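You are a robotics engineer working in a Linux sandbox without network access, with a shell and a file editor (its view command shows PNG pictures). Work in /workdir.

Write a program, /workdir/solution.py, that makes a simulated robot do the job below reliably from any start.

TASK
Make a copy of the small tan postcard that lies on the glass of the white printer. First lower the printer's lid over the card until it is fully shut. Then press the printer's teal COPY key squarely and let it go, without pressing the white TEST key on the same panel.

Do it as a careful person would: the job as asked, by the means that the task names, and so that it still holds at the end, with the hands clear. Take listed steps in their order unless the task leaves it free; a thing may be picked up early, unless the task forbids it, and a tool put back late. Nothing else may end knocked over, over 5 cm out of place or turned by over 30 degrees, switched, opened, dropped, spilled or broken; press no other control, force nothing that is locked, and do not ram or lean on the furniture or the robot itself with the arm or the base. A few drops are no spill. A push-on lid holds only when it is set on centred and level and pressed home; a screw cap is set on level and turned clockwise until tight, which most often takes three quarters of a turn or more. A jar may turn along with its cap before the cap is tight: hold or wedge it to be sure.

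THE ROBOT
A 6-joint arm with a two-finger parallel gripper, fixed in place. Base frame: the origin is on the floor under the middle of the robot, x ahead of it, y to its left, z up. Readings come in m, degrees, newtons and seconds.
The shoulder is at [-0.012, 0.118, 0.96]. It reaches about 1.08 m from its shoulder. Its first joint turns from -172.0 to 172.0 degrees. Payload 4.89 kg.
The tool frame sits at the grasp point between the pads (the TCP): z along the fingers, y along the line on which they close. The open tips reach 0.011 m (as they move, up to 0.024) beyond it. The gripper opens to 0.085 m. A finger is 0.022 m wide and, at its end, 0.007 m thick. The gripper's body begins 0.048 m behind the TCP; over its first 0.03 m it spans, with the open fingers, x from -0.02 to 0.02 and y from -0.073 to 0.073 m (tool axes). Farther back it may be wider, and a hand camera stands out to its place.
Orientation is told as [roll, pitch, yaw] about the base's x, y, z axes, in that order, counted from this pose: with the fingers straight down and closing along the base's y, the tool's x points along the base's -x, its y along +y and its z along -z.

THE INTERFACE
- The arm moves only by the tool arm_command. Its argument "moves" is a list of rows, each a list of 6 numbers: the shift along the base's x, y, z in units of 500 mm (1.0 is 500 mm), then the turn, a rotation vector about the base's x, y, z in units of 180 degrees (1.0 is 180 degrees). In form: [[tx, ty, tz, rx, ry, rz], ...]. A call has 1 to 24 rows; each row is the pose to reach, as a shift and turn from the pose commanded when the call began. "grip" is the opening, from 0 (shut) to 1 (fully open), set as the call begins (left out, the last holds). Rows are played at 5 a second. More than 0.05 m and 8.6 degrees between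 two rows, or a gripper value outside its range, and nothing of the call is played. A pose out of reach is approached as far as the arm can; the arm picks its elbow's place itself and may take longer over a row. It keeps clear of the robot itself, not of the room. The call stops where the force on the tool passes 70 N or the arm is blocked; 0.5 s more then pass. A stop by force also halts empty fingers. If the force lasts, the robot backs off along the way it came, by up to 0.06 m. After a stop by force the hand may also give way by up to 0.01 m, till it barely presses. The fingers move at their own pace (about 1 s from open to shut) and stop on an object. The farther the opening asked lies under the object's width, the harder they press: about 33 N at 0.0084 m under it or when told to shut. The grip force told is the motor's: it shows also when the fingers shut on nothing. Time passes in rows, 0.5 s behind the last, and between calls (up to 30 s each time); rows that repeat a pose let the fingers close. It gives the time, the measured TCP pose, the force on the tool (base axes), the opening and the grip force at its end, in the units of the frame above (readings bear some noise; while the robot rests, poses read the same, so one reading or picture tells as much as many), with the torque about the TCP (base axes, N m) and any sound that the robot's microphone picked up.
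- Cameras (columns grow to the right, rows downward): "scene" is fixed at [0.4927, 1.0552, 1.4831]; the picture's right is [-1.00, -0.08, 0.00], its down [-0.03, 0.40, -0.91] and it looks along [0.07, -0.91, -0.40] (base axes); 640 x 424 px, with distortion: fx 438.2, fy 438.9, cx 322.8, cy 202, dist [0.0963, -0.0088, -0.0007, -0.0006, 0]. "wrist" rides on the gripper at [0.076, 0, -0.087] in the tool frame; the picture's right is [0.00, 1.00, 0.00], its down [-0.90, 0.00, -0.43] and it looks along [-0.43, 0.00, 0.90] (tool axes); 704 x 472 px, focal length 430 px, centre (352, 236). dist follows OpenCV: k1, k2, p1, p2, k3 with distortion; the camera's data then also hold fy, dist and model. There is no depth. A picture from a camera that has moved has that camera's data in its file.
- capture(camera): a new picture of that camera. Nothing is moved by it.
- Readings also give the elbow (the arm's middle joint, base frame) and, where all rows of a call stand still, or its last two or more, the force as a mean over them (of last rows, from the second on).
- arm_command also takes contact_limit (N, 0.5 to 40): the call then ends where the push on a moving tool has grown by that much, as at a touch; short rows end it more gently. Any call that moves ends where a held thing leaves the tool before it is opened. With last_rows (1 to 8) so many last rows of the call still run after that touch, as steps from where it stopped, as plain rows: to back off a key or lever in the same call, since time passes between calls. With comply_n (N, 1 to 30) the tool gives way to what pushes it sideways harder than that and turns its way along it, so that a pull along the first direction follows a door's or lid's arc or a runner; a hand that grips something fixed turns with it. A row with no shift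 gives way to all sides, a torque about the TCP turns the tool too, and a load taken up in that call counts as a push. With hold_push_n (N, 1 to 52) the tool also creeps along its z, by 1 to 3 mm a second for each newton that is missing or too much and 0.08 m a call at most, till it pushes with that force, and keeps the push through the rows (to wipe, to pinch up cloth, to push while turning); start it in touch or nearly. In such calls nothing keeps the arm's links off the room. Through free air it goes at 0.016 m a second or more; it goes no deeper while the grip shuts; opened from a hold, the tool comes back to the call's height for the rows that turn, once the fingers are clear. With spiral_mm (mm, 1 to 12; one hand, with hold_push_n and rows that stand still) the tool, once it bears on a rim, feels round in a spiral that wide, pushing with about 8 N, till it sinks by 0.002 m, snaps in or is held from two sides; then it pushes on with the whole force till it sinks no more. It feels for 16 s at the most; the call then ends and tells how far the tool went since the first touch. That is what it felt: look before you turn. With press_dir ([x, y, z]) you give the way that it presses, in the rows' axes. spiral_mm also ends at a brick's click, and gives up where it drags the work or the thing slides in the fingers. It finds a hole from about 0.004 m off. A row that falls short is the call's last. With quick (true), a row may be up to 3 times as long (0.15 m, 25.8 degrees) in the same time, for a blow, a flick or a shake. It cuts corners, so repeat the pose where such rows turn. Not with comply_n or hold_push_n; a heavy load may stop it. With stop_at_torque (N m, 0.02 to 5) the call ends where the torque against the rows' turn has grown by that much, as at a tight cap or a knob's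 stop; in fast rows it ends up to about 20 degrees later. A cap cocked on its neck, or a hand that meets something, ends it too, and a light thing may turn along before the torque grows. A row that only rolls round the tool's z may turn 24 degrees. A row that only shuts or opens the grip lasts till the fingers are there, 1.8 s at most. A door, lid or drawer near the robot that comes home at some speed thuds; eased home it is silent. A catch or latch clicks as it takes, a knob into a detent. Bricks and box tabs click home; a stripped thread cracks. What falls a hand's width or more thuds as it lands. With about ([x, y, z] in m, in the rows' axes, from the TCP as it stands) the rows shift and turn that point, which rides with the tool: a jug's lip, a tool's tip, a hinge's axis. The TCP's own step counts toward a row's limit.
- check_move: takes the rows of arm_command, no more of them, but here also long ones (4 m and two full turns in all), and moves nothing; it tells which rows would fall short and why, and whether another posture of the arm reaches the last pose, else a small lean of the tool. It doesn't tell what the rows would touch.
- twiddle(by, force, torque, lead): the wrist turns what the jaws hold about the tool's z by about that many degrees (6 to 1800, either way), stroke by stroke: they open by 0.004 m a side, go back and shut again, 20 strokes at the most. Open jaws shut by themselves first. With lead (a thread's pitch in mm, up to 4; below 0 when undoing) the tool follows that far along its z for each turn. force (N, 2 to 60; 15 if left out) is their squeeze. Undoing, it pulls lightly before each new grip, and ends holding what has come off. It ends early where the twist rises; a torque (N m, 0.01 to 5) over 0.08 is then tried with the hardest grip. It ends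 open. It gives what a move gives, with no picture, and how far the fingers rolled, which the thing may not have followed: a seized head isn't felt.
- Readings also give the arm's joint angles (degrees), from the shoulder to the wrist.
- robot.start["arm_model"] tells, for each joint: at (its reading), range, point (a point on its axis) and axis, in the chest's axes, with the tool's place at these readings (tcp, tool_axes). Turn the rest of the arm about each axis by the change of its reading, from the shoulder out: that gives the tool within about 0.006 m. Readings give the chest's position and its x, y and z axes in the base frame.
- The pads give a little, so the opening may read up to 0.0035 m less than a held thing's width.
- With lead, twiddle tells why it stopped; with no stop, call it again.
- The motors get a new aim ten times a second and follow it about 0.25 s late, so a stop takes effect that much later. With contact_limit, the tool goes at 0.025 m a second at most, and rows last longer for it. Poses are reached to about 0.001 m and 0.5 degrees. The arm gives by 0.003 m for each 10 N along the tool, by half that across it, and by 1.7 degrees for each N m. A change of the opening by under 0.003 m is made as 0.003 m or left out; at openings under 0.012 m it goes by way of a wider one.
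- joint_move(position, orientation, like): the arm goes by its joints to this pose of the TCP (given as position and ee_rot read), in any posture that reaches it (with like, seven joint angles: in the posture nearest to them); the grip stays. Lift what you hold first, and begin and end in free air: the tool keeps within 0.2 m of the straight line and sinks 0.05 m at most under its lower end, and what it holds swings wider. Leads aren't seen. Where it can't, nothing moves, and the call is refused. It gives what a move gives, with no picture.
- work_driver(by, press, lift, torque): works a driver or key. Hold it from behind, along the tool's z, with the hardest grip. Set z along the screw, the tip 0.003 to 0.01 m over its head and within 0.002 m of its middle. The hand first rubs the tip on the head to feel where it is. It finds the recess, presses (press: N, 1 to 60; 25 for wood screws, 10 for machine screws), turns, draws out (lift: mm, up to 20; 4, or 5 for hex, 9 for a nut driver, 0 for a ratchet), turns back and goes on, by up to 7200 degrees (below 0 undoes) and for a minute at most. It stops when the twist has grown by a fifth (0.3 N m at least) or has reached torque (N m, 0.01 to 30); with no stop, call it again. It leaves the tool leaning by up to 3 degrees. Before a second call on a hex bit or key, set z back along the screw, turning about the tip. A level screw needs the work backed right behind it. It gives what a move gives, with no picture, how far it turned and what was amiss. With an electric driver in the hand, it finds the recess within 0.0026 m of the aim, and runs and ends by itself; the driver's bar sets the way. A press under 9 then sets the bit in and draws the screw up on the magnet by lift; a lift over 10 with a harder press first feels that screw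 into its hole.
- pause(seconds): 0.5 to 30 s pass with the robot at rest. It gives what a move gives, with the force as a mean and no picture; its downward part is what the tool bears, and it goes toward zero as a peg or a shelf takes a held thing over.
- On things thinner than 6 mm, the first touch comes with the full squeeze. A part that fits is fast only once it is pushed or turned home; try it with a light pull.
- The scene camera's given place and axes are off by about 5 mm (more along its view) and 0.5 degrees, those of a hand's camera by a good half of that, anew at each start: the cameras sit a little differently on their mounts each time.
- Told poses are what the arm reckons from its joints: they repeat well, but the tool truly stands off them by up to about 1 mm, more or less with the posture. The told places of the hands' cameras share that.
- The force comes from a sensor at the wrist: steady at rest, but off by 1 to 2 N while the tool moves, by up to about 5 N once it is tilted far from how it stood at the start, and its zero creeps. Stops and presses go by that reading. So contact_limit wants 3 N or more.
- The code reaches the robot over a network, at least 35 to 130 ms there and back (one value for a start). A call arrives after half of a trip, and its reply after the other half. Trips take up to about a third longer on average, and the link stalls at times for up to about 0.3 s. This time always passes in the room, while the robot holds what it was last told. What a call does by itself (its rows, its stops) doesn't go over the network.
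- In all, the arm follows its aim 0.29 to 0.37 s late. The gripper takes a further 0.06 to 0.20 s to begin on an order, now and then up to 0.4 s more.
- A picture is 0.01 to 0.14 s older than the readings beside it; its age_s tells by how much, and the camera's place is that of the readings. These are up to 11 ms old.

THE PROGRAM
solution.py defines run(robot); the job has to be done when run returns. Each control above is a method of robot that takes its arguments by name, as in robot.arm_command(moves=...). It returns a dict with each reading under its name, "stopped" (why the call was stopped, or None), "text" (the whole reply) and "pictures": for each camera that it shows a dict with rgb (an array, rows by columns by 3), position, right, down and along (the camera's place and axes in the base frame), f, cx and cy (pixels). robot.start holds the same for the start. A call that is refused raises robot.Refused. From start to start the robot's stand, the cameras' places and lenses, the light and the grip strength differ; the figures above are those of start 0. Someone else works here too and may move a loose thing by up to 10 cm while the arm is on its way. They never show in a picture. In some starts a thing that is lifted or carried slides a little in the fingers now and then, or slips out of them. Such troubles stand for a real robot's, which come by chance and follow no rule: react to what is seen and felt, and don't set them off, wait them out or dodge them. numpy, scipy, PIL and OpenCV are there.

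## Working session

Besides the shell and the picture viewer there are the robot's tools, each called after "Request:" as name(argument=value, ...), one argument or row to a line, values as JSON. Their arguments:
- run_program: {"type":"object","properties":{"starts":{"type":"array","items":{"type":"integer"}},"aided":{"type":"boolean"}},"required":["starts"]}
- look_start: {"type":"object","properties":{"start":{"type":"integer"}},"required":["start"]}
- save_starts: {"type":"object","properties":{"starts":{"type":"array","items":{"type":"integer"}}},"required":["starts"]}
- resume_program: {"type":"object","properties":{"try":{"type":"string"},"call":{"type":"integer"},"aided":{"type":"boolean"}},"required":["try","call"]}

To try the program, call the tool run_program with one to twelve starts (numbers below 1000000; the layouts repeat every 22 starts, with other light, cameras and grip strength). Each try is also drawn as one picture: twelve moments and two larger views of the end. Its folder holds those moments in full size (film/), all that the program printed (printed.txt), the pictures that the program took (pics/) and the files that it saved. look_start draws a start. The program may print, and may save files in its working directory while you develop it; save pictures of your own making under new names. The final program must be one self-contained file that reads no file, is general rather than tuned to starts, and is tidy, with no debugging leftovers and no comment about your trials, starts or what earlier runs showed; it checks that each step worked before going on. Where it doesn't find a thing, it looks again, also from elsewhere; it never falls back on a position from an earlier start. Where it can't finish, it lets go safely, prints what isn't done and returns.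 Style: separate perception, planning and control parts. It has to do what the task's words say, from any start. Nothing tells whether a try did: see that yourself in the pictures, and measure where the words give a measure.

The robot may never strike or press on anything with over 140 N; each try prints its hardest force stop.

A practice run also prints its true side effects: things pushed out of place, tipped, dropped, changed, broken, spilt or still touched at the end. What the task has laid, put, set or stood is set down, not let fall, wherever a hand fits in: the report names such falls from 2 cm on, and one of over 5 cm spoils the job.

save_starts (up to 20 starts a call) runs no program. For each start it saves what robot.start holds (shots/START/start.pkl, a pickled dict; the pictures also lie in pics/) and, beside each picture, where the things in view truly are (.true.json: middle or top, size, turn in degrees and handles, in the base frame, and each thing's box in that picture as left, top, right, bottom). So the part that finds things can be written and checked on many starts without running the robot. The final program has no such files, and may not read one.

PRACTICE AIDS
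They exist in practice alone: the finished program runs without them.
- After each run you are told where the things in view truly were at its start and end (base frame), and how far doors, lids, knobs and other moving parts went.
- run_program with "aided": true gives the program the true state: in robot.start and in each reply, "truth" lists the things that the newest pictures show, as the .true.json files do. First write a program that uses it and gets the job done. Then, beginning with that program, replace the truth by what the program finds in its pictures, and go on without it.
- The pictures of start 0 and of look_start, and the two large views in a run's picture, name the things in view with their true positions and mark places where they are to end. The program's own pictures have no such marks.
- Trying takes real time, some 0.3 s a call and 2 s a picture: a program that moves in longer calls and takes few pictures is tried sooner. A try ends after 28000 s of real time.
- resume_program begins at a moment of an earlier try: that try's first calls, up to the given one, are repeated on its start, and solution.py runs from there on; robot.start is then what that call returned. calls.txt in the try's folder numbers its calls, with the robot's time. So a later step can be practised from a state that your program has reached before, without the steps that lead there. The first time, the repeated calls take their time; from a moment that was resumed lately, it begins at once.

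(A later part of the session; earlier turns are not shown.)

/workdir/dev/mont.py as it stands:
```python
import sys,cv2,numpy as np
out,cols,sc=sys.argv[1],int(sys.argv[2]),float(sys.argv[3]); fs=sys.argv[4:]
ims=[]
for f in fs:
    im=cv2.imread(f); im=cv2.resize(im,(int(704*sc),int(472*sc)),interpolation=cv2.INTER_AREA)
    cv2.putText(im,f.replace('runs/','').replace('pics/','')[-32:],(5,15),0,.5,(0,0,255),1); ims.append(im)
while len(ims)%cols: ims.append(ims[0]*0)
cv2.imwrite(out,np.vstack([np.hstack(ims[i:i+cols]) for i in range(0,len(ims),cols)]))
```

```bash
cd /workdir && cat main.py
```

```text
"""Copy the postcard on a printer's glass: lower the lid, press it home, press COPY once.

The printer is located by its dark glass. The lid is guided down between the open
fingers and pressed home with the shut fingertips, which then press the teal key.
Lengths are in metres, angles in degrees, forces in newtons.
"""
from dataclasses import dataclass, replace

import cv2
import numpy as np
from scipy.optimize import least_squares
from scipy.spatial.transform import Rotation

UP = np.array([0.0, 0.0, 1.0])

# The gripper.
FULL_OPENING = 0.085
TIP_REACH = 0.024                        # of the shut fingertips beyond the TCP
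FINGERS_DOWN = np.diag([-1.0, 1.0, -1.0])

# The build of this kind of printer, relative to its glass.
GLASS_SIZE = np.array([0.29, 0.215])     # only scales a first, single view
HINGE_BEHIND_GLASS = 0.02
HINGE_ABOVE_GLASS = 0.009
LID_THICKNESS = 0.012
PANEL_WIDTH = 0.09


class Unfinished(Exception):
    """A step of the job could not be done."""


def unit(vector):
    return vector / np.linalg.norm(vector, axis=-1, keepdims=True)


@dataclass(frozen=True)
class Pose:
    """A place and three axes (the matrix's columns)."""
    position: np.ndarray
    axes: np.ndarray

    def shifted(self, shift):
        return Pose(self.position + shift, self.axes)

    def turned(self, axis, degrees):
        turn = Rotation.from_rotvec(np.asarray(axis) * degrees, degrees=True)
        return Pose(self.position, turn.as_matrix() @ self.axes)


@dataclass(frozen=True)
class Printer:
    """The glass's frame: x towards the key panel, y towards the front, z up."""
    centre: np.ndarray
    yaw: float
    size: np.ndarray

    @property
    def axes(self):
        return Rotation.from_euler("z", self.yaw, degrees=True).as_matrix()

    @property
    def corners(self):
        signs = np.array([[1, 1], [-1, 1], [-1, -1], [1, -1]])
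        return self.place(*(signs * self.size / 2).T)

    def place(self, x, y, z=0.0):
        """Base-frame points from coordinates in the glass's frame."""
        return self.centre + np.stack(np.broadcast_arrays(x, y, z), axis=-1) @ self.axes.T

    def lid_place(self, x, radius, angle):
        """Base-frame points in the mid-plane of the lid when it is open by the angle."""
        angle = np.radians(angle)
        return self.place(x, radius * np.cos(angle) - self.size[1] / 2 - HINGE_BEHIND_GLASS,
                          radius * np.sin(angle) + HINGE_ABOVE_GLASS)


@dataclass(frozen=True)
class Lid:
    angle: float
    length: float


# ---------------------------------------------------------------------------- perception

class View:
    """A picture with its camera's geometry and a mask of what the hand leaves free."""

    def __init__(self, picture, blockers=()):
        self.rgb = np.asarray(picture["rgb"], np.float32)
        self.grey = self.rgb.mean(axis=2)
        self.origin = np.asarray(picture["position"], float)
        self.axes = np.array([picture[key] for key in ("right", "down", "along")], float)
        self.focal = picture["f"]
        self.matrix = np.array([[self.focal, 0, picture["cx"]],
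                                [0, picture.get("fy", self.focal), picture["cy"]],
                                [0, 0, 1]], float)
        self.dist = np.asarray(picture.get("dist", np.zeros(5)), float)
        self.free = np.ones_like(self.grey)
        for corners in blockers:
            cv2.fillConvexPoly(self.free, cv2.convexHull(self.project(corners).astype(np.int32)), 0)

    def project(self, points):
        local = (points.reshape(-1, 3) - self.origin) @ self.axes.T
        pixels = cv2.projectPoints(local, np.zeros(3), np.zeros(3), self.matrix, self.dist)[0]
        pixels[local[:, 2] <= 0] = -1
        return pixels.reshape(points.shape[:-1] + (2,))

    def rays(self, pixels):
        flat = cv2.undistortPoints(pixels.reshape(-1, 1, 2), self.matrix, self.dist)[:, 0]
        return unit(np.c_[flat, np.ones(len(flat))] @ self.axes)

    def colours(self, points):
        """The colours at a grid of points, and which of the points are in sight."""
        pixels = self.project(points)
        return sample(self.rgb, pixels), sample(self.free, pixels) > 0.99


def sample(image, pixels):
    """Interpolate an image at a grid of pixel positions; zero outside of it."""
    flat = pixels.reshape(-1, pixels.shape[-2], 2).astype(np.float32)
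    values = cv2.remap(image, flat, None, cv2.INTER_LINEAR)
    return values.reshape(pixels.shape[:-1] + image.shape[2:])


class TopView:
    """A view resampled onto the plane of the glass, with the printer's white scaled to 1."""
    CELL = 0.001

    def __init__(self, view, printer):
        half = printer.size / 2 + [PANEL_WIDTH, 0.04]
        self.x, self.y = np.meshgrid(*(np.arange(-h, h, self.CELL) for h in half))
        rgb, self.seen = view.colours(printer.place(self.x, self.y))
        self.on_glass = (abs(self.x) < printer.size[0] / 2) & (abs(self.y) < printer.size[1] / 2)
        body = rgb[self.seen & ~self.on_glass]
        white = np.percentile(body, 70, axis=0) if len(body) else np.full(3, 255.0)
        self.rgb = rgb / np.maximum(white, 1)
        self.grey = self.rgb.mean(axis=2)

    def patches(self, mask):
        """The mask's blobs as (corners of the enclosing box, its sides, the filled blob)."""
        mask = cv2.morphologyEx((mask & self.seen).astype(np.uint8), cv2.MORPH_OPEN, np.ones((2, 2)))
        mask = cv2.morphologyEx(mask, cv2.MORPH_CLOSE, np.ones((5, 5)), anchor=(2, 2))
        for outline in cv2.findContours(mask, cv2.RETR_EXTERNAL, cv2.CHAIN_APPROX_SIMPLE)[0]:
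            box = cv2.minAreaRect(outline)
            sides = np.sort(box[1]) * self.CELL
            if sides[0] > 0.01 and cv2.contourArea(outline) > 0.6 * np.prod(box[1]):
                filled = cv2.drawContours(np.zeros_like(mask), [outline], 0, 1, cv2.FILLED)
                yield cv2.boxPoints(box) * self.CELL + [self.x[0, 0], self.y[0, 0]], sides, filled


def find_key(view, printer):
    """Where the teal key beside the glass appears on the glass's plane (x, y), or None."""
    top = TopView(view, printer)
    red, green, blue = np.moveaxis(top.rgb, -1, 0)
    teal = (np.minimum(green, blue) - red > 0.2 * green) & (green > 0.25) & (green > 0.8 * blue)
    for corners, sides, blob in top.patches(teal & (abs(top.x) > printer.size[0] / 2)):
        ring = cv2.dilate(blob, np.ones((9, 9))) > blob
        if sides[1] < 0.05 and top.seen[ring].all() and np.median(top.grey[ring]) > 0.45:
            return corners.mean(axis=0)
    return None


def find_card(view, printer):
    """The corners (x, y in the glass's frame) of the tan card, or None."""
    top = TopView(view, printer)
    red, green, blue = np.moveaxis(top.rgb, -1, 0)
    tan = (np.minimum(red, green) - blue > 0.12 * green) & (green > 0.4) & (green > 0.75 * red)
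    cards = [(top.on_glass[blob > 0].sum(), corners) for corners, sides, blob in top.patches(tan)
             if sides[0] > 0.04 and sides[1] < 0.17 and top.on_glass[blob > 0].any()]
    return max(cards, key=lambda card: card[0])[1] if cards else None


def edge_plane(view, start, end, inside):
    """The normal of the plane through the camera and a straight dark-to-light edge, or None."""
    outward = unit(end - start)[::-1] * [1, -1]
    outward *= np.sign(outward @ (start - inside))
    offsets = np.arange(-5, 5.01, 0.25)
    stations = start + np.linspace(0.08, 0.92, 40)[:, None] * (end - start)
    profiles = sample(view.grey, stations[:, None] + offsets[:, None] * outward)
    slopes = profiles[:, 4:] - profiles[:, :-4]
    peaks = slopes.max(axis=1)
    sharp = peaks > max(8, np.median(peaks) / 2)
    if sharp.sum() < 20:
        return None
    weights = np.maximum(slopes - peaks[:, None] / 2, 0)[sharp]
    rays = view.rays(stations[sharp] + (weights @ offsets[2:-2] / weights.sum(axis=1))[:, None] * outward)
    on_line = np.ones(len(rays), bool)
    for _ in range(3):
        normal = np.linalg.svd(rays[on_line])[2][-1]
        misses = abs(rays @ normal) * view.focal
        on_line = misses < max(0.4, 2.5 * np.median(misses))
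    return normal if (misses < 1).sum() >= 20 else None


def dark_quadrangles(view):
    """The rays to the corners of each dark, straight-edged quadrangle in a view."""
    smooth = cv2.GaussianBlur(view.grey, (0, 0), 0.8)
    white = np.percentile(smooth, 90)
    for share in (0.55, 0.45, 0.65, 0.35, 0.75):
        dark = cv2.morphologyEx((smooth < share * white).astype(np.uint8), cv2.MORPH_OPEN, np.ones((3, 3)))
        for outline in cv2.findContours(dark, cv2.RETR_LIST, cv2.CHAIN_APPROX_SIMPLE)[0]:
            hull, area = cv2.convexHull(outline), cv2.contourArea(outline)
            if area < 800 or len(hull) < 4:
                continue
            quad = cv2.approxPolyN(hull, 4).reshape(-1, 2).astype(float)
            if len(quad) != 4 or area < 0.7 * cv2.contourArea(quad.astype(np.float32)):
                continue
            planes = [edge_plane(view, quad[i - 1], quad[i], quad.mean(axis=0)) for i in range(4)]
            if all(plane is not None for plane in planes):
                rays = unit(np.cross(planes, np.roll(planes, 1, axis=0)))
                yield rays * np.sign(rays @ view.axes[2])[:, None]


def level_rectangle(origin, rays):
    """The level rectangle of a glass's area and shape whose corners lie on the rays, or None."""
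    if (rays[:, 2] > -0.1).any():
        return None
    corners = rays / -rays[:, 2:]
    sides = corners - np.roll(corners, 1, axis=0)
    long, short = sorted([(sides[0] - sides[2]) / 2, (sides[1] - sides[3]) / 2], key=np.linalg.norm)[::-1]
    size = np.linalg.norm([long, short], axis=1)
    skew = max(abs(unit(long) @ unit(short)), np.linalg.norm(sides[0] + sides[2]) / size[0])
    if skew > 0.1 or not 1.2 < size[0] / size[1] < 1.55:
        return None
    scale = np.sqrt(GLASS_SIZE.prod() / size.prod())
    return Printer(origin + scale * corners.mean(axis=0), np.degrees(np.arctan2(long[1], long[0])), scale * size)


@dataclass(frozen=True)
class Sighting:
    """The printer as judged from one view, with the rays to its glass's corners."""
    view: View
    printer: Printer
    rays: np.ndarray


def sight_printer(view):
    """Find a dark level rectangle with a teal key beside it; None if there is none."""
    for rays in dark_quadrangles(view):
        printer = level_rectangle(view.origin, rays)
        key = None if printer is None else find_key(view, printer)
        if key is not None:
            if key[0] < 0:
                printer = replace(printer, yaw=printer.yaw + 180)
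            order = np.argmax(unit(printer.corners - view.origin) @ rays.T, axis=1)
            return Sighting(view, printer, rays[order])
    return None


def triangulate_printer(sightings):
    """Fit the glass's place, turn and size to sightings from several places; None if they disagree."""
    def misses(values):
        corners = Printer(values[:3], values[3], values[4:]).corners
        return np.concatenate([(unit(corners - s.view.origin) - s.rays).ravel() for s in sightings])

    guess = sightings[0].printer
    fit = least_squares(misses, [*guess.centre, guess.yaw, *guess.size])
    return Printer(fit.x[:3], fit.x[3], fit.x[4:]) if abs(fit.fun).max() < 0.015 else None


def triangulate_key(views, printer):
    """The base-frame point nearest to the views' rays to the teal key, or None."""
    spots = [find_key(view, printer) for view in views]
    if any(spot is None for spot in spots):
        return None
    rays = [unit(printer.place(*spot) - view.origin) for view, spot in zip(views, spots)]
    across = [np.eye(3) - np.outer(ray, ray) for ray in rays]
    key = np.linalg.solve(sum(across), sum(a @ view.origin for a, view in zip(across, views)))
    return key if abs(key[2] - printer.centre[2]) < 0.02 else None


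def edge_evidence(views, lines):
    """How clearly (0 to 1) the views show an edge along each line of points."""
    total, count = 0.0, 0.0
    for view in views:
        smooth = cv2.GaussianBlur(view.rgb, (0, 0), 1.2)
        pixels = view.project(lines)
        across = 2 * unit(pixels[..., -1:, :] - pixels[..., :1, :] + 1e-9)[..., ::-1] * [1, -1]
        seen = np.minimum(sample(view.free, pixels + across), sample(view.free, pixels - across)) > 0.99
        step = np.linalg.norm(sample(smooth, pixels + across) - sample(smooth, pixels - across), axis=-1)
        total = total + (seen * step / (step + 8)).sum(axis=-1)
        count = count + seen.sum(axis=-1)
    return total / np.maximum(count, 0.6 * len(views) * lines.shape[-2])


def measure_lid(views, printer):
    """The angle and length that best fit the lid's free edge and sides to the views, or None."""
    angles = np.arange(45, 115, 1.0)[:, None, None]
    half_width, depth = printer.size[0] / 2, printer.size[1] + HINGE_BEHIND_GLASS
    lengths = depth + np.arange(0, 0.06, 0.002)
    widths = half_width + np.arange(0, 0.04, 0.002)[:, None]
    along = np.linspace(0.15, 0.95, 24) * depth
    free_edge = edge_evidence(views, printer.lid_place(np.linspace(-1, 1, 24) * half_width, lengths[:, None], angles))
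    sides = [edge_evidence(views, printer.lid_place(sign * widths, along, angles)).max(axis=1) for sign in (1, -1)]
    scores = (2 * free_edge.max(axis=1) + sum(sides)) / 4
    best = scores.argmax()
    if scores[best] < 0.4:
        return None
    return Lid(float(angles[best, 0, 0]), float(lengths[free_edge[best].argmax()]))


def glass_is_covered(view, printer):
    """Whether something white hides the rear half of the glass."""
    top = TopView(view, printer)
    rear = top.seen & top.on_glass & (top.y < 0)
    return rear.any() and np.mean(top.rgb[rear].min(axis=1) > 0.5) > 0.7


def digit_strokes(top):
    """The dark strokes that are too long to be lamps, and all that lies near anything dark."""
    ground = cv2.morphologyEx(top.grey, cv2.MORPH_CLOSE, np.ones((7, 7)))
    _, labels, boxes, _ = cv2.connectedComponentsWithStats((top.grey < 0.6 * ground).astype(np.uint8))
    long = boxes[:, [cv2.CC_STAT_WIDTH, cv2.CC_STAT_HEIGHT]].max(axis=1) * top.CELL > 0.01
    near_dark = cv2.dilate((top.grey < 0.75 * ground).astype(np.uint8), np.ones((3, 3))) > 0
    return long[labels] & (labels > 0), near_dark


def counter_changed(before, after, printer, key):
    """Whether the copy counter, in line behind the key, differs between two views from one place."""
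    old, new = TopView(before, printer), TopView(after, printer)
    key_x, key_y, _ = (key - printer.centre) @ printer.axes
    strip = old.seen & new.seen & (abs(old.x - key_x) < 0.014) & (old.y < key_y - 0.02)
    (old_strokes, near_old), (new_strokes, near_new) = digit_strokes(old), digit_strokes(new)
    changed = strip & ((old_strokes & ~near_new) | (new_strokes & ~near_old))
    return changed.sum() * TopView.CELL ** 2 > 8e-6


# ------------------------------------------------------------------------------ planning

SURVEY_EYES = [(0.03, 0.32, 0.46), (-0.18, 0.18, 0.47), (-0.08, 0.36, 0.52), (0.05, 0.20, 0.50), (-0.25, 0.30, 0.45)]
GUIDE_OPENING = 0.05      # the lid's edge rides loosely between the fingers
GUIDE_DEPTH = 0.015       # of the TCP within the lid's edge
HANDOVER_ANGLE = 30       # below it, the fingertips push the lid from above
CATCH_ANGLE = 5.5         # below it, the catch may take hold and the tool only creeps
KEY_CLEARANCE = 0.07      # of the fingertips over the key, so that they do not hide it


def frame(z, y):
    """Right-handed axes with this z, and with y as near to the given one as can be."""
    z = unit(z)
    y = unit(y - (y @ z) * z)
    return np.column_stack([np.cross(y, z), y, z])


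def search_poses(start):
    """Poses that raise the hand and pan its camera about the room, ending where they began."""
    raised = start.shifted(0.08 * UP)
    outward = raised.turned(raised.axes[:, 1], -20)
    return [outward.turned(UP, yaw) for yaw in (0, 45, 90, -45, -90)] + [raised]


def survey_pose(printer, eye, mount):
    """The tool pose whose camera looks from the eye point at the glass and the open lid."""
    position = printer.place(*eye)
    axes = frame(printer.place(0.03, -0.05, 0.11) - position, printer.axes[:, 0]) @ mount.axes.T
    return Pose(position - axes @ mount.position, axes)


def guide_pose(printer, radius, angle):
    """The tool in the lid's plane, pointing at the hinge, with a finger on either face."""
    position = printer.lid_place(0.0, radius, angle)
    inward = printer.lid_place(0.0, 0.0, angle) - position
    return Pose(position, frame(inward, np.cross(printer.axes[:, 0], inward)))


def guide_arc(printer, radius, first, last):
    return [guide_pose(printer, radius, angle) for angle in np.linspace(first, last, int(abs(last - first) / 2.5) + 2)]


def tip_pose(printer, point):
    """The tool straight down, with its shut fingertips at the point."""
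    return Pose(point + TIP_REACH * UP, frame(-UP, printer.axes[:, 1]))


def lid_top_pose(printer, radius, angle):
    """The shut fingertips on the lid's upper face when it is open by the angle."""
    return tip_pose(printer, printer.lid_place(0.0, radius, angle) + LID_THICKNESS / 2 * UP)


def push_arc(printer, radius, first, last):
    return [lid_top_pose(printer, radius, angle) for angle in np.linspace(first, last, int(abs(last - first) / 2.5) + 2)]


def interpolate(start, poses, step, turn=7.0):
    """Poses along straight legs through the given ones, at most a step and a turn apart."""
    path = []
    for end in poses:
        shift = end.position - start.position
        spin = Rotation.from_matrix(end.axes @ start.axes.T).as_rotvec(degrees=True)
        count = int(max(np.linalg.norm(shift) / step, np.linalg.norm(spin) / turn)) + 1
        path += [start.shifted(shift * k / count).turned(spin, k / count) for k in range(1, count + 1)]
        start = end
    return path


# ------------------------------------------------------------------------------- control

class Arm:
    """Moves and pictures in terms of base-frame poses."""
    MAX_ROWS = 24
    NUDGE = 0.0015
    SEAT = 0.004

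    def __init__(self, robot):
        self.robot = robot
        self._read(robot.start)
        camera = robot.start["pictures"]["wrist"]
        to_tool = self.pose.axes.T
        self.mount = Pose(to_tool @ (camera["position"] - self.pose.position),
                          frame(to_tool @ camera["along"], to_tool @ camera["right"]))

    def _read(self, reply):
        turn = Rotation.from_euler("xyz", reply["ee_rot"], degrees=True).as_matrix()
        self.pose = Pose(np.array(reply["position"], float), turn @ FINGERS_DOWN)
        self.opening = reply["width"]
        self.reply = reply

    @staticmethod
    def _rows(start, poses):
        return [[*((pose.position - start.position) / 0.5).tolist(),
                 *(Rotation.from_matrix(pose.axes @ start.axes.T).as_rotvec() / np.pi).tolist()]
                for pose in poses]

    def _play(self, poses, step, **options):
        """Go through the poses; False if the robot was stopped on the way."""
        path = [self.pose] + interpolate(self.pose, poses, step)
        for first in range(0, len(path) - 1, self.MAX_ROWS):
            rows = self._rows(path[first], path[first + 1:first + 1 + self.MAX_ROWS])
            self._read(self.robot.arm_command(moves=rows, **options))
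            if self.reply["stopped"]:
                return False
            if "out of reach" in self.reply["text"]:
                raise Unfinished("a pose is out of the arm's reach")
        return True

    def reaches(self, *poses):
        return "would fall short" not in self.robot.check_move(moves=self._rows(self.pose, poses))["text"]

    def move(self, *poses, step=0.04):
        """Go through free air and make sure of the arrival."""
        for _ in range(3):
            if not self._play(poses, step):
                raise Unfinished(f"the arm was stopped ({self.reply['stopped']})")
            if np.linalg.norm(self.pose.position - poses[-1].position) < 0.0015:
                return
            poses = poses[-1:]
        raise Unfinished("the arm did not arrive where it was sent")

    def feel(self, *poses, limit, step=0.02):
        """Go slowly through the poses; True if a push of that many newtons ended the move."""
        return not self._play(poses, step, contact_limit=limit)

    def ease_home(self, limit, depth):
        """Nudge down until something clicks, and a little on to seat it; True if it clicked.

        The pace keeps a catch's snap soft. It gives up at the depth or at a push of the limit.
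        """
        unloaded = self.reply["wrist_force"][2]
        for _ in range(round(depth / self.NUDGE)):
            free = self._play([self.pose.shifted(-self.NUDGE * UP)], step=0.0006)
            if "click" in str(self.reply.get("heard")):
                self._play([self.pose.shifted(-self.SEAT * UP)], step=0.0011)
                return True
            if not free or self.reply["wrist_force"][2] - unloaded > limit:
                break
        return False

    def set_opening(self, opening):
        self._read(self.robot.arm_command(moves=[[0.0] * 6], grip=opening / FULL_OPENING))

    def wait(self, seconds):
        self._read(self.robot.pause(seconds=seconds))

    def roomier_roll(self):
        """The larger turn about the tool's z that the wrist allows, up to half a turn."""
        room = max(self.reply["joints allow a turn about the tool's z of"], key=abs)
        return float(np.clip(room, -180, 180))

    def look(self, camera="wrist"):
        return self.view(self.robot.capture(camera=camera), camera)

    def view(self, reply, camera):
        """A reply's picture; in the wrist camera's, the fingers are masked."""
        inner = self.opening / 2 - 0.004
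        profile = [(inner, TIP_REACH), (inner + 0.02, TIP_REACH), (inner, -0.05), (0.075, -0.05), (0.075, -0.025)]
        fingers = [np.array([[x, side * y, z] for x in (-0.013, 0.013) for y, z in profile])
                   @ self.pose.axes.T + self.pose.position for side in (1, -1)]
        return View(reply["pictures"][camera], fingers if camera == "wrist" else ())

    def back_away(self):
        """Draw the fingers out along their own line, which frees them from lid and key alike."""
        path = interpolate(self.pose, [self.pose.shifted(-0.06 * self.pose.axes[:, 2])], step=0.02)
        self._read(self.robot.arm_command(moves=self._rows(self.pose, path)))


# ------------------------------------------------------------------------------- the job

def search_printer(arm):
    """A first, rough sighting of the printer; the hand looks about if none is at hand."""
    def views():
        for camera in ("scene", "wrist"):
            yield arm.view(arm.robot.start, camera)
        for pose in search_poses(arm.pose):
            if arm.reaches(pose):
                arm.move(pose)
                yield arm.look("wrist")
                yield arm.look("scene")

    for view in views():
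        sighting = sight_printer(view)
        if sighting is not None:
            return sighting.printer
    raise Unfinished("the printer was not found")


def survey(arm, rough):
    """Measure the printer, its lid and its key from two or more places in front of it."""
    sightings = []
    for eye in SURVEY_EYES:
        pose = survey_pose(sightings[0].printer if sightings else rough, eye, arm.mount)
        if not arm.reaches(pose):
            continue
        arm.move(pose)
        sighting = sight_printer(arm.look())
        if sighting is not None:
            sightings.append(sighting)
        printer = triangulate_printer(sightings) if len(sightings) > 1 else None
        if printer is not None:
            views = [sighting.view for sighting in sightings]
            lid, key = measure_lid(views, printer), triangulate_key(views, printer)
            if lid is not None and key is not None:
                return printer, lid, key
    raise Unfinished("the printer's glass, lid and key could not be measured")


def card_is_on_glass(arm, printer):
    card = find_card(arm.look(), printer)
    return card is not None and (abs(card) < printer.size / 2 + 0.004).all()


def check_card(arm, printer):
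    """Make sure that the card lies on the glass, looking from elsewhere if need be."""
    if card_is_on_glass(arm, printer):
        return
    for eye in SURVEY_EYES[:2]:
        arm.move(survey_pose(printer, eye, arm.mount))
        if card_is_on_glass(arm, printer):
            return
    raise Unfinished("the card is not seen lying on the glass")


def lower_lid(arm, printer, lid):
    """Guide the lid most of the way down between the fingers, and end above it."""
    outside, inside = lid.length + 0.06, lid.length - GUIDE_DEPTH
    arm.move(guide_pose(printer, outside + 0.03, lid.angle))
    check_card(arm, printer)
    arm.move(guide_pose(printer, outside + 0.03, lid.angle), guide_pose(printer, outside, lid.angle))
    arm.set_opening(GUIDE_OPENING)
    if arm.feel(guide_pose(printer, inside, lid.angle), limit=5):
        arm.back_away()
        return False
    if arm.feel(*guide_arc(printer, inside, lid.angle, HANDOVER_ANGLE), limit=30):
        raise Unfinished("the lid resists being lowered")
    released = HANDOVER_ANGLE + 4
    arm.move(guide_pose(printer, inside, released), guide_pose(printer, outside, released), step=0.012)
    arm.move(guide_pose(printer, outside, 55), tip_pose(printer, printer.place(0.0, 0.03, 0.26)))
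    return glass_is_covered(arm.look(), printer)


def lid_height(arm, printer, radius):
    """Feel the height of the lowered lid's top at this distance from the hinge."""
    shut = lid_top_pose(printer, radius, 0)
    arm.move(arm.pose.shifted(0.025 * UP), shut.shifted(0.02 * UP))
    if not arm.feel(shut.shifted(-0.012 * UP), limit=4, step=0.002):
        raise Unfinished("the lid was not felt over the glass")
    return arm.pose.position[2] - TIP_REACH


def latch_lid(arm, printer, lid):
    """Push the lid down and home until it lies level; returns the height of its top."""
    radius, clear = lid.length - 0.025, HANDOVER_ANGLE + 12
    arm.set_opening(0.0)
    arm.move(lid_top_pose(printer, radius, clear))
    arm.feel(*push_arc(printer, radius, clear, CATCH_ANGLE), limit=30)
    for force in (30, 45):
        arm.ease_home(limit=force, depth=0.055)
        rear, front = lid_height(arm, printer, radius / 3), lid_height(arm, printer, radius)
        if abs(front - rear) < 0.0025:
            return front
    raise Unfinished("the lid does not shut fully")


def aim_at_key(arm, printer, key):
    """Hover over the key and place it from two opposite sides, which cancels the camera's offset."""
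    for shift in ((0.0, 0.0, 0.0), (0.0, 0.015, 0.015), (0.0, -0.015, 0.015)):
        hover = tip_pose(printer, key + KEY_CLEARANCE * UP + printer.axes @ shift)
        arm.move(arm.pose.shifted((hover.position[2] - arm.pose.position[2]) * UP), hover)
        roll = arm.roomier_roll()
        halfway, opposite = (hover.turned(hover.axes[:, 2], share * roll) for share in (0.5, 1.0))
        arm.move(halfway, opposite)
        views = [arm.look()]
        arm.move(halfway, hover)
        views.append(arm.look())
        found = triangulate_key(views, printer)
        if found is not None:
            return found, hover, views[-1]
    raise Unfinished("the COPY key was not seen from close by")


def press_copy(arm, printer, key, lid_top):
    """Press the key squarely, let it go and await the copy; again only if it neither clicked nor counted."""
    for force in (20, 40):
        key, hover, before = aim_at_key(arm, printer, key)
        over_key = tip_pose(printer, np.array([key[0], key[1], max(key[2] + 0.006, lid_top - 0.003)]))
        arm.move(over_key, step=0.015)
        clicked = arm.ease_home(limit=force, depth=0.045)
        arm.move(over_key, hover, step=0.02)
        for _ in range(4):
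            arm.wait(3)
            if counter_changed(before, arm.look(), printer, key):
                return
        if clicked:
            raise Unfinished("COPY clicked, but the counter was not seen to change")
    raise Unfinished("the COPY key does not respond")


def run(robot):
    arm = Arm(robot)
    to_do = ["shut the lid", "press COPY"]
    try:
        printer = search_printer(arm)
        for _ in range(3):
            arm.set_opening(FULL_OPENING)
            printer, lid, key = survey(arm, printer)
            if lower_lid(arm, printer, lid):
                break
        else:
            raise Unfinished("the fingers did not catch the lid")
        lid_top = latch_lid(arm, printer, lid)
        to_do.pop(0)
        press_copy(arm, printer, key, lid_top)
        to_do.pop(0)
        arm.move(tip_pose(printer, printer.place(0.0, 0.15, 0.20)))
        print("Done: the lid is shut over the card and COPY was pressed once.")
    except (Unfinished, robot.Refused) as trouble:
        arm.back_away()
        print(f"Stopped: {trouble}. Not done: {', '.join(to_do) or 'parking the arm'}.")
```

```bash
cd /workdir && cat dev/hook.py dev/t1.py && ls runs shots | head -50
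```

```text
# ---- development logging only
np.set_printoptions(precision=4, suppress=True, linewidth=200)
def _wrap(name, show=lambda r: r):
    f = globals()[name]
    def g(*a, **k):
        r = f(*a, **k); print('#', name, show(r)); return r
    globals()[name] = g
for _n in ['search_printer','survey','glass_is_covered','counter_changed','lid_height','triangulate_key']: _wrap(_n)
_wrap('find_card', lambda r: None if r is None else (r.mean(0), abs(r).max(0)))
_read0 = Arm._read
def _read1(self, reply):
    _read0(self, reply)
    if reply['stopped'] or 'heard' in reply['text'] or 'reach' in reply['text']:
        print('  t', reply['t'], reply['position'], reply['wrist_force'], 'heard', reply.get('heard'), str(reply['stopped'])[:60], 'SHORT' if 'out of reach' in reply['text'] else '')
Arm._read = _read1
_eh = Arm.ease_home
def _eh1(self, *a, **k):
    F=[]; r0=self._read
    def rd(reply): r0(reply); F.append(reply['wrist_force'][2])
    self._read=rd; r=_eh(self,*a,**k); del self._read; print('# ease_home', r, F); return r
Arm.ease_home=_eh1
import sys; sys.path.insert(0,'/workdir')
from main import *
import pickle,json,time,glob
np.set_printoptions(precision=4,suppress=True,linewidth=200)
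S=[]
for c,o in pickle.load(open('/workdir/runs/003_start0/shots.pkl','rb'))[:3]:
    s=sight_printer(View(o['pictures'][c])); S.append(s); print(s.printer)
P=triangulate_printer(S[1:]); print(P); V=[s.view for s in S[1:]]
t=time.time(); print(measure_lid(V,P),time.time()-t,triangulate_key(V,P),find_card(V[0],P), P.lid_place(0,0,0))
bad=0;E=[]
for d in sorted(glob.glob('/workdir/shots/*'),key=lambda x:int(x.split('/')[-1])):
    s=pickle.load(open(d+'/start.pkl','rb'))
    piv=np.array(json.load(open(d+'/pics/000_scene.true.json'))['things'][0]['pivot'])
    c0=piv+np.array([-.1135,.0655,-.009]); out=[]
    for c in ['scene','wrist']:
        g=sight_printer(View(s['pictures'][c]))
        out.append(None if g is None else ((g.printer.centre-c0).round(3).tolist(),round(g.printer.yaw%360,1)))
    if out[0] is None or np.linalg.norm(out[0][0])>.035 or abs(out[0][1]-45)>2 or (out[1] and (np.linalg.norm(out[1][0])>.03 or abs(out[1][1]-45)>2)): print(d,out)
    E.append(out[1] is not None)
print(len(E),sum(E))
runs:
003_start0
004_start0
005_start0
006_start0
007_start0
007_start1
007_start2
008_start1
009_start1
010_start0
010_start1
010_start2
011_start3
011_start4
011_start5
011_start6
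011_start7
011_start8
012_start8

shots:
0
1
10
100
101
102
103
104
105
106
107
108
109
11
110
111
112
113
114
115
116
117
118
119
12
13
14
15
```

```bash
cd /workdir && time python3 dev/t1.py; cat main.py dev/hook.py | diff - solution.py && echo same
```

```text
Printer(centre=array([0.7262, 0.2504, 0.8662]), yaw=np.float64(44.97999365868658), size=array([0.2902, 0.2148]))
Printer(centre=array([0.7255, 0.2521, 0.8653]), yaw=np.float64(44.96549919417353), size=array([0.2906, 0.2145]))
Printer(centre=array([0.7252, 0.2515, 0.8659]), yaw=np.float64(45.00779330066798), size=array([0.2903, 0.2148]))
Printer(centre=array([0.7258, 0.2515, 0.8644]), yaw=np.float64(44.963132905267976), size=array([0.2912, 0.2152]))
Lid(angle=85.0, length=0.2692484956933834) 0.06234622001647949 [0.8034 0.4627 0.8678] [[-0.0366 -0.0516]
 [ 0.0404 -0.0516]
 [ 0.0404  0.0504]
 [-0.0366  0.0504]] [0.816  0.1612 0.8734]
120 34
same
real	0m16.492s
user	0m28.324s
sys	0m3.973s
```

Request:
run_program(
  starts=[9,10,11],
)

```text
start 9: the program ran to its end; ended at 116 s after 61 calls; force stops 0; side effects: none; picture: runs/017_start9/film.png
truly, at the start (base frame, m): printer lid middle [0.808, 0.171, 1.005], turned to 85.0 degrees (shut 0.0, open 85.0); printer copy key middle [0.806, 0.46, 0.868], slid to -0.0 (shut 0.0, open 0.002); printer test page key middle [0.834, 0.432, 0.868], slid to -0.0 (shut 0.0, open 0.002)
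truly, at the end (base frame, m): printer lid middle [0.724, 0.256, 0.875], turned to -0.0 degrees (shut 0.0, open 85.0); printer copy key middle [0.806, 0.46, 0.868], slid to -0.0 (shut 0.0, open 0.002); printer test page key middle [0.834, 0.432, 0.868], slid to -0.0 (shut 0.0, open 0.002); printer middle [0.776, 0.25, 0.835], turned -135.0 degrees; printer ink door middle [0.785, 0.474, 0.795], turned to 0.1 degrees (shut 0.0, open 70.0); printer paper stack middle [0.893, 0.133, 0.886], turned -135.0 degrees; phone charging pad cord middle [1.031, 0.233, 0.955]; phone charging pad plug middle [1.007, 0.149, 1.166], turned -135.0 degrees
truly, parts that move: printer lid turns from 0 (shut) to 85 (open) degrees: 85 at the start, -0 to 85 on the way, -0 at the end; printer copy key slides from 0 (shut) to 2 (open) mm: -0 at the start, -0 to 2.5 on the way, -0 at the end; printer test page key slides from 0 (shut) to 2 (open) mm: -0 at the start, -0 to -0 on the way, -0 at the end; printer ink door turns from 0 (shut) to 70 (open) degrees: 0 at the start, 0 to 0.1 on the way, 0.1 at the end; upper filing drawer slides from 0 (shut) to 317 (open) mm: 0 at the start, 0 to 0 on the way, 0 at the end
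# search_printer Printer(centre=array([0.7211, 0.2445, 0.8563]), yaw=np.float64(45.07038673681464), size=array([0.2924, 0.2132]))
# triangulate_key [0.8087 0.4656 0.8679]
# survey (Printer(centre=array([0.7313, 0.2532, 0.8645]), yaw=np.float64(45.093420855918886), size=array([0.2921, 0.2161])), Lid(angle=85.0, length=0.27011315507164635), array([0.8087, 0.4656, 0.8679]))
# find_card (array([0.001 , 0.0059]), array([0.04  , 0.0579]))
# glass_is_covered True
  t 63.4 [0.6493, 0.3348, 0.9062] [0.0, 0.0, 0.5] heard click None 
# ease_home True [1.5, 1.4, 1.2, 1.3, 0.9, 1.4, 1.3, 1.9, 4.1, 5.3, 6.4, 8.2, 9.6, 0.5, 6.6]
  t 71.3 [0.7641, 0.2209, 0.9046] [-0.3, 0.3, 1.4] heard None stopped in row 13: the force on the tool changed by as much  
# lid_height 0.8805999999999999
  t 76.4 [0.6482, 0.3357, 0.9048] [0.2, 0.2, 0.8] heard None stopped in row 12: the force on the tool changed by as much  
# lid_height 0.8808
# triangulate_key [0.8057 0.4624 0.8716]
  t 105.8 [0.8064, 0.4622, 0.8911] [0.2, 0.3, 4.1] heard click None 
# ease_home True [0.8, 0.8, 0.9, 0.8, 0.4, 1.5, 2.7, 4.1, 9.8]
# counter_changed True
Done: the lid is shut over the card and COPY was pressed once.

start 10: the program ran to its end; ended at 108 s after 59 calls; force stops 0; side effects: none; picture: runs/017_start10/film.png
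truly, at the start (base frame, m): printer lid middle [0.773, 0.135, 1.005], turned to 85.0 degrees (shut 0.0, open 85.0); printer copy key middle [0.771, 0.424, 0.868], slid to -0.0 (shut 0.0, open 0.002); printer test page key middle [0.799, 0.396, 0.868], slid to -0.0 (shut 0.0, open 0.002)
truly, at the end (base frame, m): printer lid middle [0.689, 0.22, 0.875], turned to -0.0 degrees (shut 0.0, open 85.0); printer copy key middle [0.771, 0.424, 0.868], slid to -0.0 (shut 0.0, open 0.002); printer test page key middle [0.799, 0.396, 0.868], slid to -0.0 (shut 0.0, open 0.002); printer middle [0.74, 0.214, 0.835], turned -135.0 degrees; printer ink door middle [0.75, 0.438, 0.795], turned to 0.1 degrees (shut 0.0, open 70.0); printer paper stack middle [0.857, 0.097, 0.886], turned -135.0 degrees; phone charging pad cord middle [0.996, 0.198, 0.955]
truly, parts that move: printer lid turns from 0 (shut) to 85 (open) degrees: 85 at the start, -0 to 85 on the way, -0 at the end; printer copy key slides from 0 (shut) to 2 (open) mm: -0 at the start, -0 to 2.5 on the way, -0 at the end; printer test page key slides from 0 (shut) to 2 (open) mm: -0 at the start, -0 to -0 on the way, -0 at the end; printer ink door turns from 0 (shut) to 70 (open) degrees: 0 at the start, 0 to 0.1 on the way, 0.1 at the end; upper filing drawer slides from 0 (shut) to 317 (open) mm: 0 at the start, 0 to 0 on the way, 0 at the end
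# search_printer Printer(centre=array([0.7011, 0.2189, 0.8549]), yaw=np.float64(45.35433190584325), size=array([0.2919, 0.2136]))
# triangulate_key [0.7709 0.428  0.8652]
# survey (Printer(centre=array([0.6939, 0.2177, 0.8625]), yaw=np.float64(45.04858933602547), size=array([0.2895, 0.2142])), Lid(angle=85.0, length=0.26617086037455656), array([0.7709, 0.428 , 0.8652]))
# find_card (array([-0.0002, -0.0001]), array([0.0387, 0.0511]))
# glass_is_covered True
  t 59.2 [0.6137, 0.2975, 0.9052] [-1.1, -0.4, 0.8] heard click None 
# ease_home True [0.8, 1.1, 1.1, 0.8, 1.3, 0.7, 1.7, 4.1, 6.1, 7.0, 8.9, 11.0, 0.8, 7.0]
  t 66.6 [0.7265, 0.1852, 0.9048] [-0.3, 0.3, 0.5] heard None stopped in row 12: the force on the tool changed by as much  
# lid_height 0.8808
  t 71.2 [0.6137, 0.2977, 0.9049] [-1.4, 0.6, 1.3] heard None stopped in row 11: the force on the tool changed by as much  
# lid_height 0.8809
# triangulate_key [0.7716 0.4256 0.8606]
  t 97.9 [0.7714, 0.4253, 0.8922] [-1.4, 0.4, 2.1] heard click None 
# ease_home True [0.4, 0.5, 1.1, 0.0, 0.5, 1.5, 2.1, 7.9]
# counter_changed True
Done: the lid is shut over the card and COPY was pressed once.

start 11: the program ran to its end; ended at 109 s after 62 calls; force stops 0; side effects: none; picture: runs/017_start11/film.png
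truly, at the start (base frame, m): printer lid middle [0.808, 0.1, 1.005], turned to 85.0 degrees (shut 0.0, open 85.0); printer copy key middle [0.806, 0.389, 0.868], slid to -0.0 (shut 0.0, open 0.002); printer test page key middle [0.834, 0.361, 0.868], slid to -0.0 (shut 0.0, open 0.002); diffuser dome middle [0.257, -0.464, 1.257], turned -135.0 degrees; scent diffuser middle [0.257, -0.464, 1.161], turned -135.0 degrees
truly, at the end (base frame, m): printer lid middle [0.724, 0.185, 0.875], turned to -0.0 degrees (shut 0.0, open 85.0); printer copy key middle [0.806, 0.389, 0.868], slid to -0.0 (shut 0.0, open 0.002); printer test page key middle [0.834, 0.361, 0.868], slid to -0.0 (shut 0.0, open 0.002); printer middle [0.776, 0.179, 0.835], turned -135.0 degrees; printer ink door middle [0.785, 0.403, 0.795], turned to 0.1 degrees (shut 0.0, open 70.0); printer paper stack middle [0.893, 0.062, 0.886], turned -135.0 degrees; phone charging pad cord middle [1.031, 0.163, 0.955]; phone charging pad plug middle [1.007, 0.078, 1.166], turned -135.0 degrees
truly, parts that move: printer lid turns from 0 (shut) to 85 (open) degrees: 85 at the start, -0 to 85 on the way, -0 at the end; printer copy key slides from 0 (shut) to 2 (open) mm: -0 at the start, -0 to 2.5 on the way, -0 at the end; printer test page key slides from 0 (shut) to 2 (open) mm: -0 at the start, -0 to -0 on the way, -0 at the end; printer ink door turns from 0 (shut) to 70 (open) degrees: 0 at the start, 0 to 0.1 on the way, 0.1 at the end; upper filing drawer slides from 0 (shut) to 317 (open) mm: 0 at the start, 0 to 0 on the way, 0 at the end
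# search_printer Printer(centre=array([0.7278, 0.1685, 0.8658]), yaw=np.float64(45.239994024962215), size=array([0.2895, 0.2154]))
# triangulate_key [0.8067 0.3915 0.867 ]
# survey (Printer(centre=array([0.7297, 0.1806, 0.8649]), yaw=np.float64(45.02536490884582), size=array([0.2898, 0.2144])), Lid(angle=84.0, length=0.27038788923123863), array([0.8067, 0.3915, 0.867 ]))
# find_card (array([0.0031, 0.0018]), array([0.0421, 0.0528]))
# glass_is_covered True
  t 59.3 [0.6465, 0.2637, 0.9048] [0.7, -0.4, 0.3] heard click None 
# ease_home True [0.5, 0.4, 0.5, 0.5, -0.1, 0.2, 0.2, 1.2, 2.4, 4.7, 6.2, 8.1, 10.3, 12.4, 0.3, 8.6]
  t 68.1 [0.7618, 0.1479, 0.9051] [0.9, 0.0, 0.8] heard None stopped in row 13: the force on the tool changed by as much  
# lid_height 0.8811
  t 73.0 [0.646, 0.2644, 0.905] [0.3, 0.2, 0.9] heard None stopped in row 12: the force on the tool changed by as much  
# lid_height 0.881
# triangulate_key [0.8065 0.391  0.8696]
  t 99.5 [0.8069, 0.3909, 0.8914] [0.9, 0.7, 4.4] heard click None 
# ease_home True [-0.6, 0.1, -0.1, -0.8, -0.1, 2.1, 3.0, 4.4, 11.8]
# counter_changed True
Done: the lid is shut over the card and COPY was pressed once.
```

View /workdir/runs/017_start9/film.png

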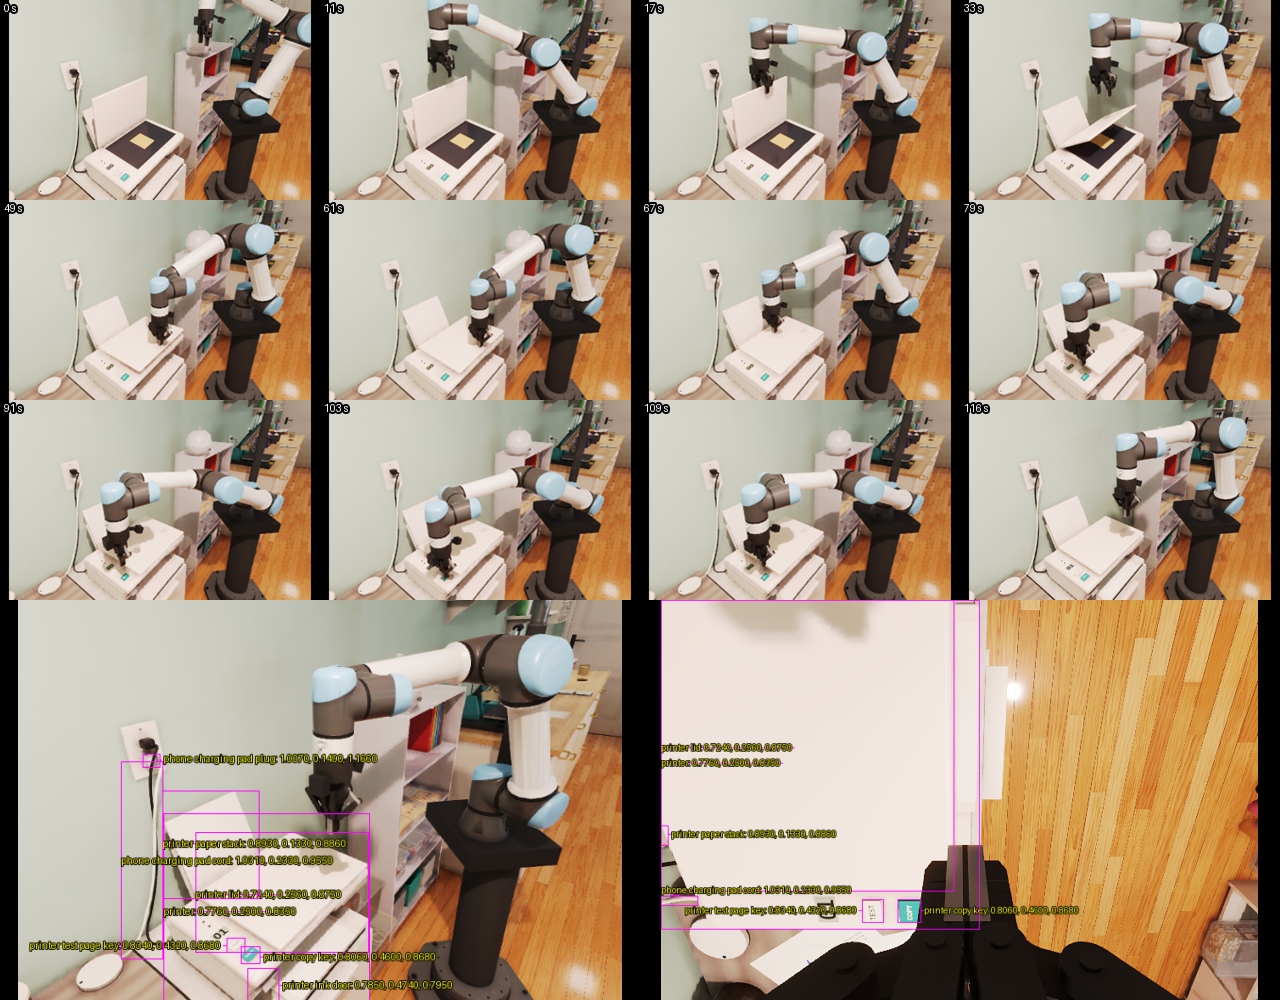

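```bash
cd /workdir && ls runs/017_start9 runs/017_start9/pics && cat runs/017_start9/calls.txt && cat runs/017_start9/pics/000_scene.true.json 2>/dev/null | head -50; cat shots/9/pics/000_scene.true.json | head -80
```

```text
runs/017_start9:
calls.txt
film
film.png
pics
printed.txt
solution.py

runs/017_start9/pics:
000_scene.json
000_scene.png
000_wrist.json
000_wrist.png
004_wrist.json
004_wrist.png
008_wrist.json
008_wrist.png
010_wrist.json
010_wrist.png
021_wrist.json
021_wrist.png
056_wrist.json
056_wrist.png
060_wrist.json
060_wrist.png
077_wrist.json
077_wrist.png
1 1.1 s arm_command
2 1.2 s check_move
3 4.2 s arm_command
4 4.3 s capture
5 4.5 s check_move
6 6.3 s arm_command
7 6.4 s capture
8 10.0 s arm_command
9 10.1 s capture
10 11.4 s arm_command
11 13.0 s arm_command
12 16.8 s arm_command
13 27.6 s arm_command
14 30.2 s arm_command
15 33.0 s arm_command
16 33.2 s capture
17 35.0 s arm_command
18 36.4 s arm_command
19 43.8 s arm_command
20 45.1 s arm_command
21 46.5 s arm_command
22 48.0 s arm_command
23 49.4 s arm_command
24 50.8 s arm_command
25 52.2 s arm_command
26 53.6 s arm_command
27 55.0 s arm_command
28 56.4 s arm_command
29 57.8 s arm_command
30 59.2 s arm_command
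31 60.6 s arm_command
32 62.0 s arm_command
33 63.4 s arm_command
34 65.0 s arm_command
35 67.0 s arm_command
36 68.0 s arm_command
37 71.3 s arm_command
38 73.3 s arm_command
39 76.4 s arm_command
40 78.8 s arm_command
41 84.4 s arm_command
42 85.6 s arm_command
43 85.8 s capture
44 91.4 s arm_command
45 92.6 s arm_command
46 92.7 s capture
47 94.6 s arm_command
48 96.0 s arm_command
49 97.4 s arm_command
50 98.8 s arm_command
51 100.2 s arm_command
52 101.6 s arm_command
53 103.0 s arm_command
54 104.4 s arm_command
55 105.8 s arm_command
56 107.4 s arm_command
57 109.2 s arm_command
58 110.3 s arm_command
59 113.9 s pause
60 114.1 s capture
61 116.4 s arm_command
{"time_s": 0.0, "things": [{"name": "printer lid", "centre": [0.808, 0.171, 1.005], "handles": [[0.803, 0.181, 1.136]], "moves": "turns", "axis": [0.71, 0.71, 0.0], "pivot": [0.839, 0.186, 0.875], "now": 85.0, "shut_open": [0.0, 85.0], "box": [174, 161, 293, 315]}, {"name": "printer copy key", "centre": [0.806, 0.46, 0.868], "handles": [[0.806, 0.46, 0.87]], "moves": "slides", "axis": [0.0, 0.0, -1.0], "now": -0.0, "shut_open": [0.0, 0.002], "box": [236, 367, 256, 385]}, {"name": "printer test page key", "centre": [0.834, 0.432, 0.868], "handles": [[0.834, 0.432, 0.87]], "moves": "slides", "axis": [0.0, 0.0, -1.0], "now": -0.0, "shut_open": [0.0, 0.002], "box": [221, 358, 240, 373]}]}
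```

```bash
cd /workdir && python3 dev/mont.py dev/z.png 3 0.7 runs/017_start9/pics/0{04,08,10,21,56,60,77}_wrist.png; cat dev/util.py; cat runs/017_start9/pics/010_wrist.json
```

```text
import sys; sys.path.insert(0,'/workdir')
from main import *
import pickle,json,time,glob
np.set_printoptions(precision=4,suppress=True,linewidth=200)
class FakeRobot:
    start=pickle.load(open('/workdir/shots/0/start.pkl','rb'))
ARM=Arm(FakeRobot())
def pic(f):
    p=json.load(open(f.replace('.png','.json'))); p['rgb']=cv2.imread(f)[:,:,::-1]; return p
def wview(f,opening,fn=None):
    p=pic(f)
    if fn: p['rgb']=fn(p['rgb'])
    A=frame(np.array(p['along']),np.array(p['right']))@ARM.mount.axes.T
    ARM.pose=Pose(np.array(p['position'])-A@ARM.mount.position,A); ARM.opening=opening
    return ARM.view({'pictures':{'wrist':p}},'wrist')
{"position": [0.7405, 0.1367, 1.3186], "right": [-0.7042, 0.7043, -0.0897], "down": [0.611, 0.6654, 0.4287], "along": [0.3616, 0.2472, -0.899], "f": 430.3, "cx": 352.0, "cy": 236.0, "age_s": 0.022}
```

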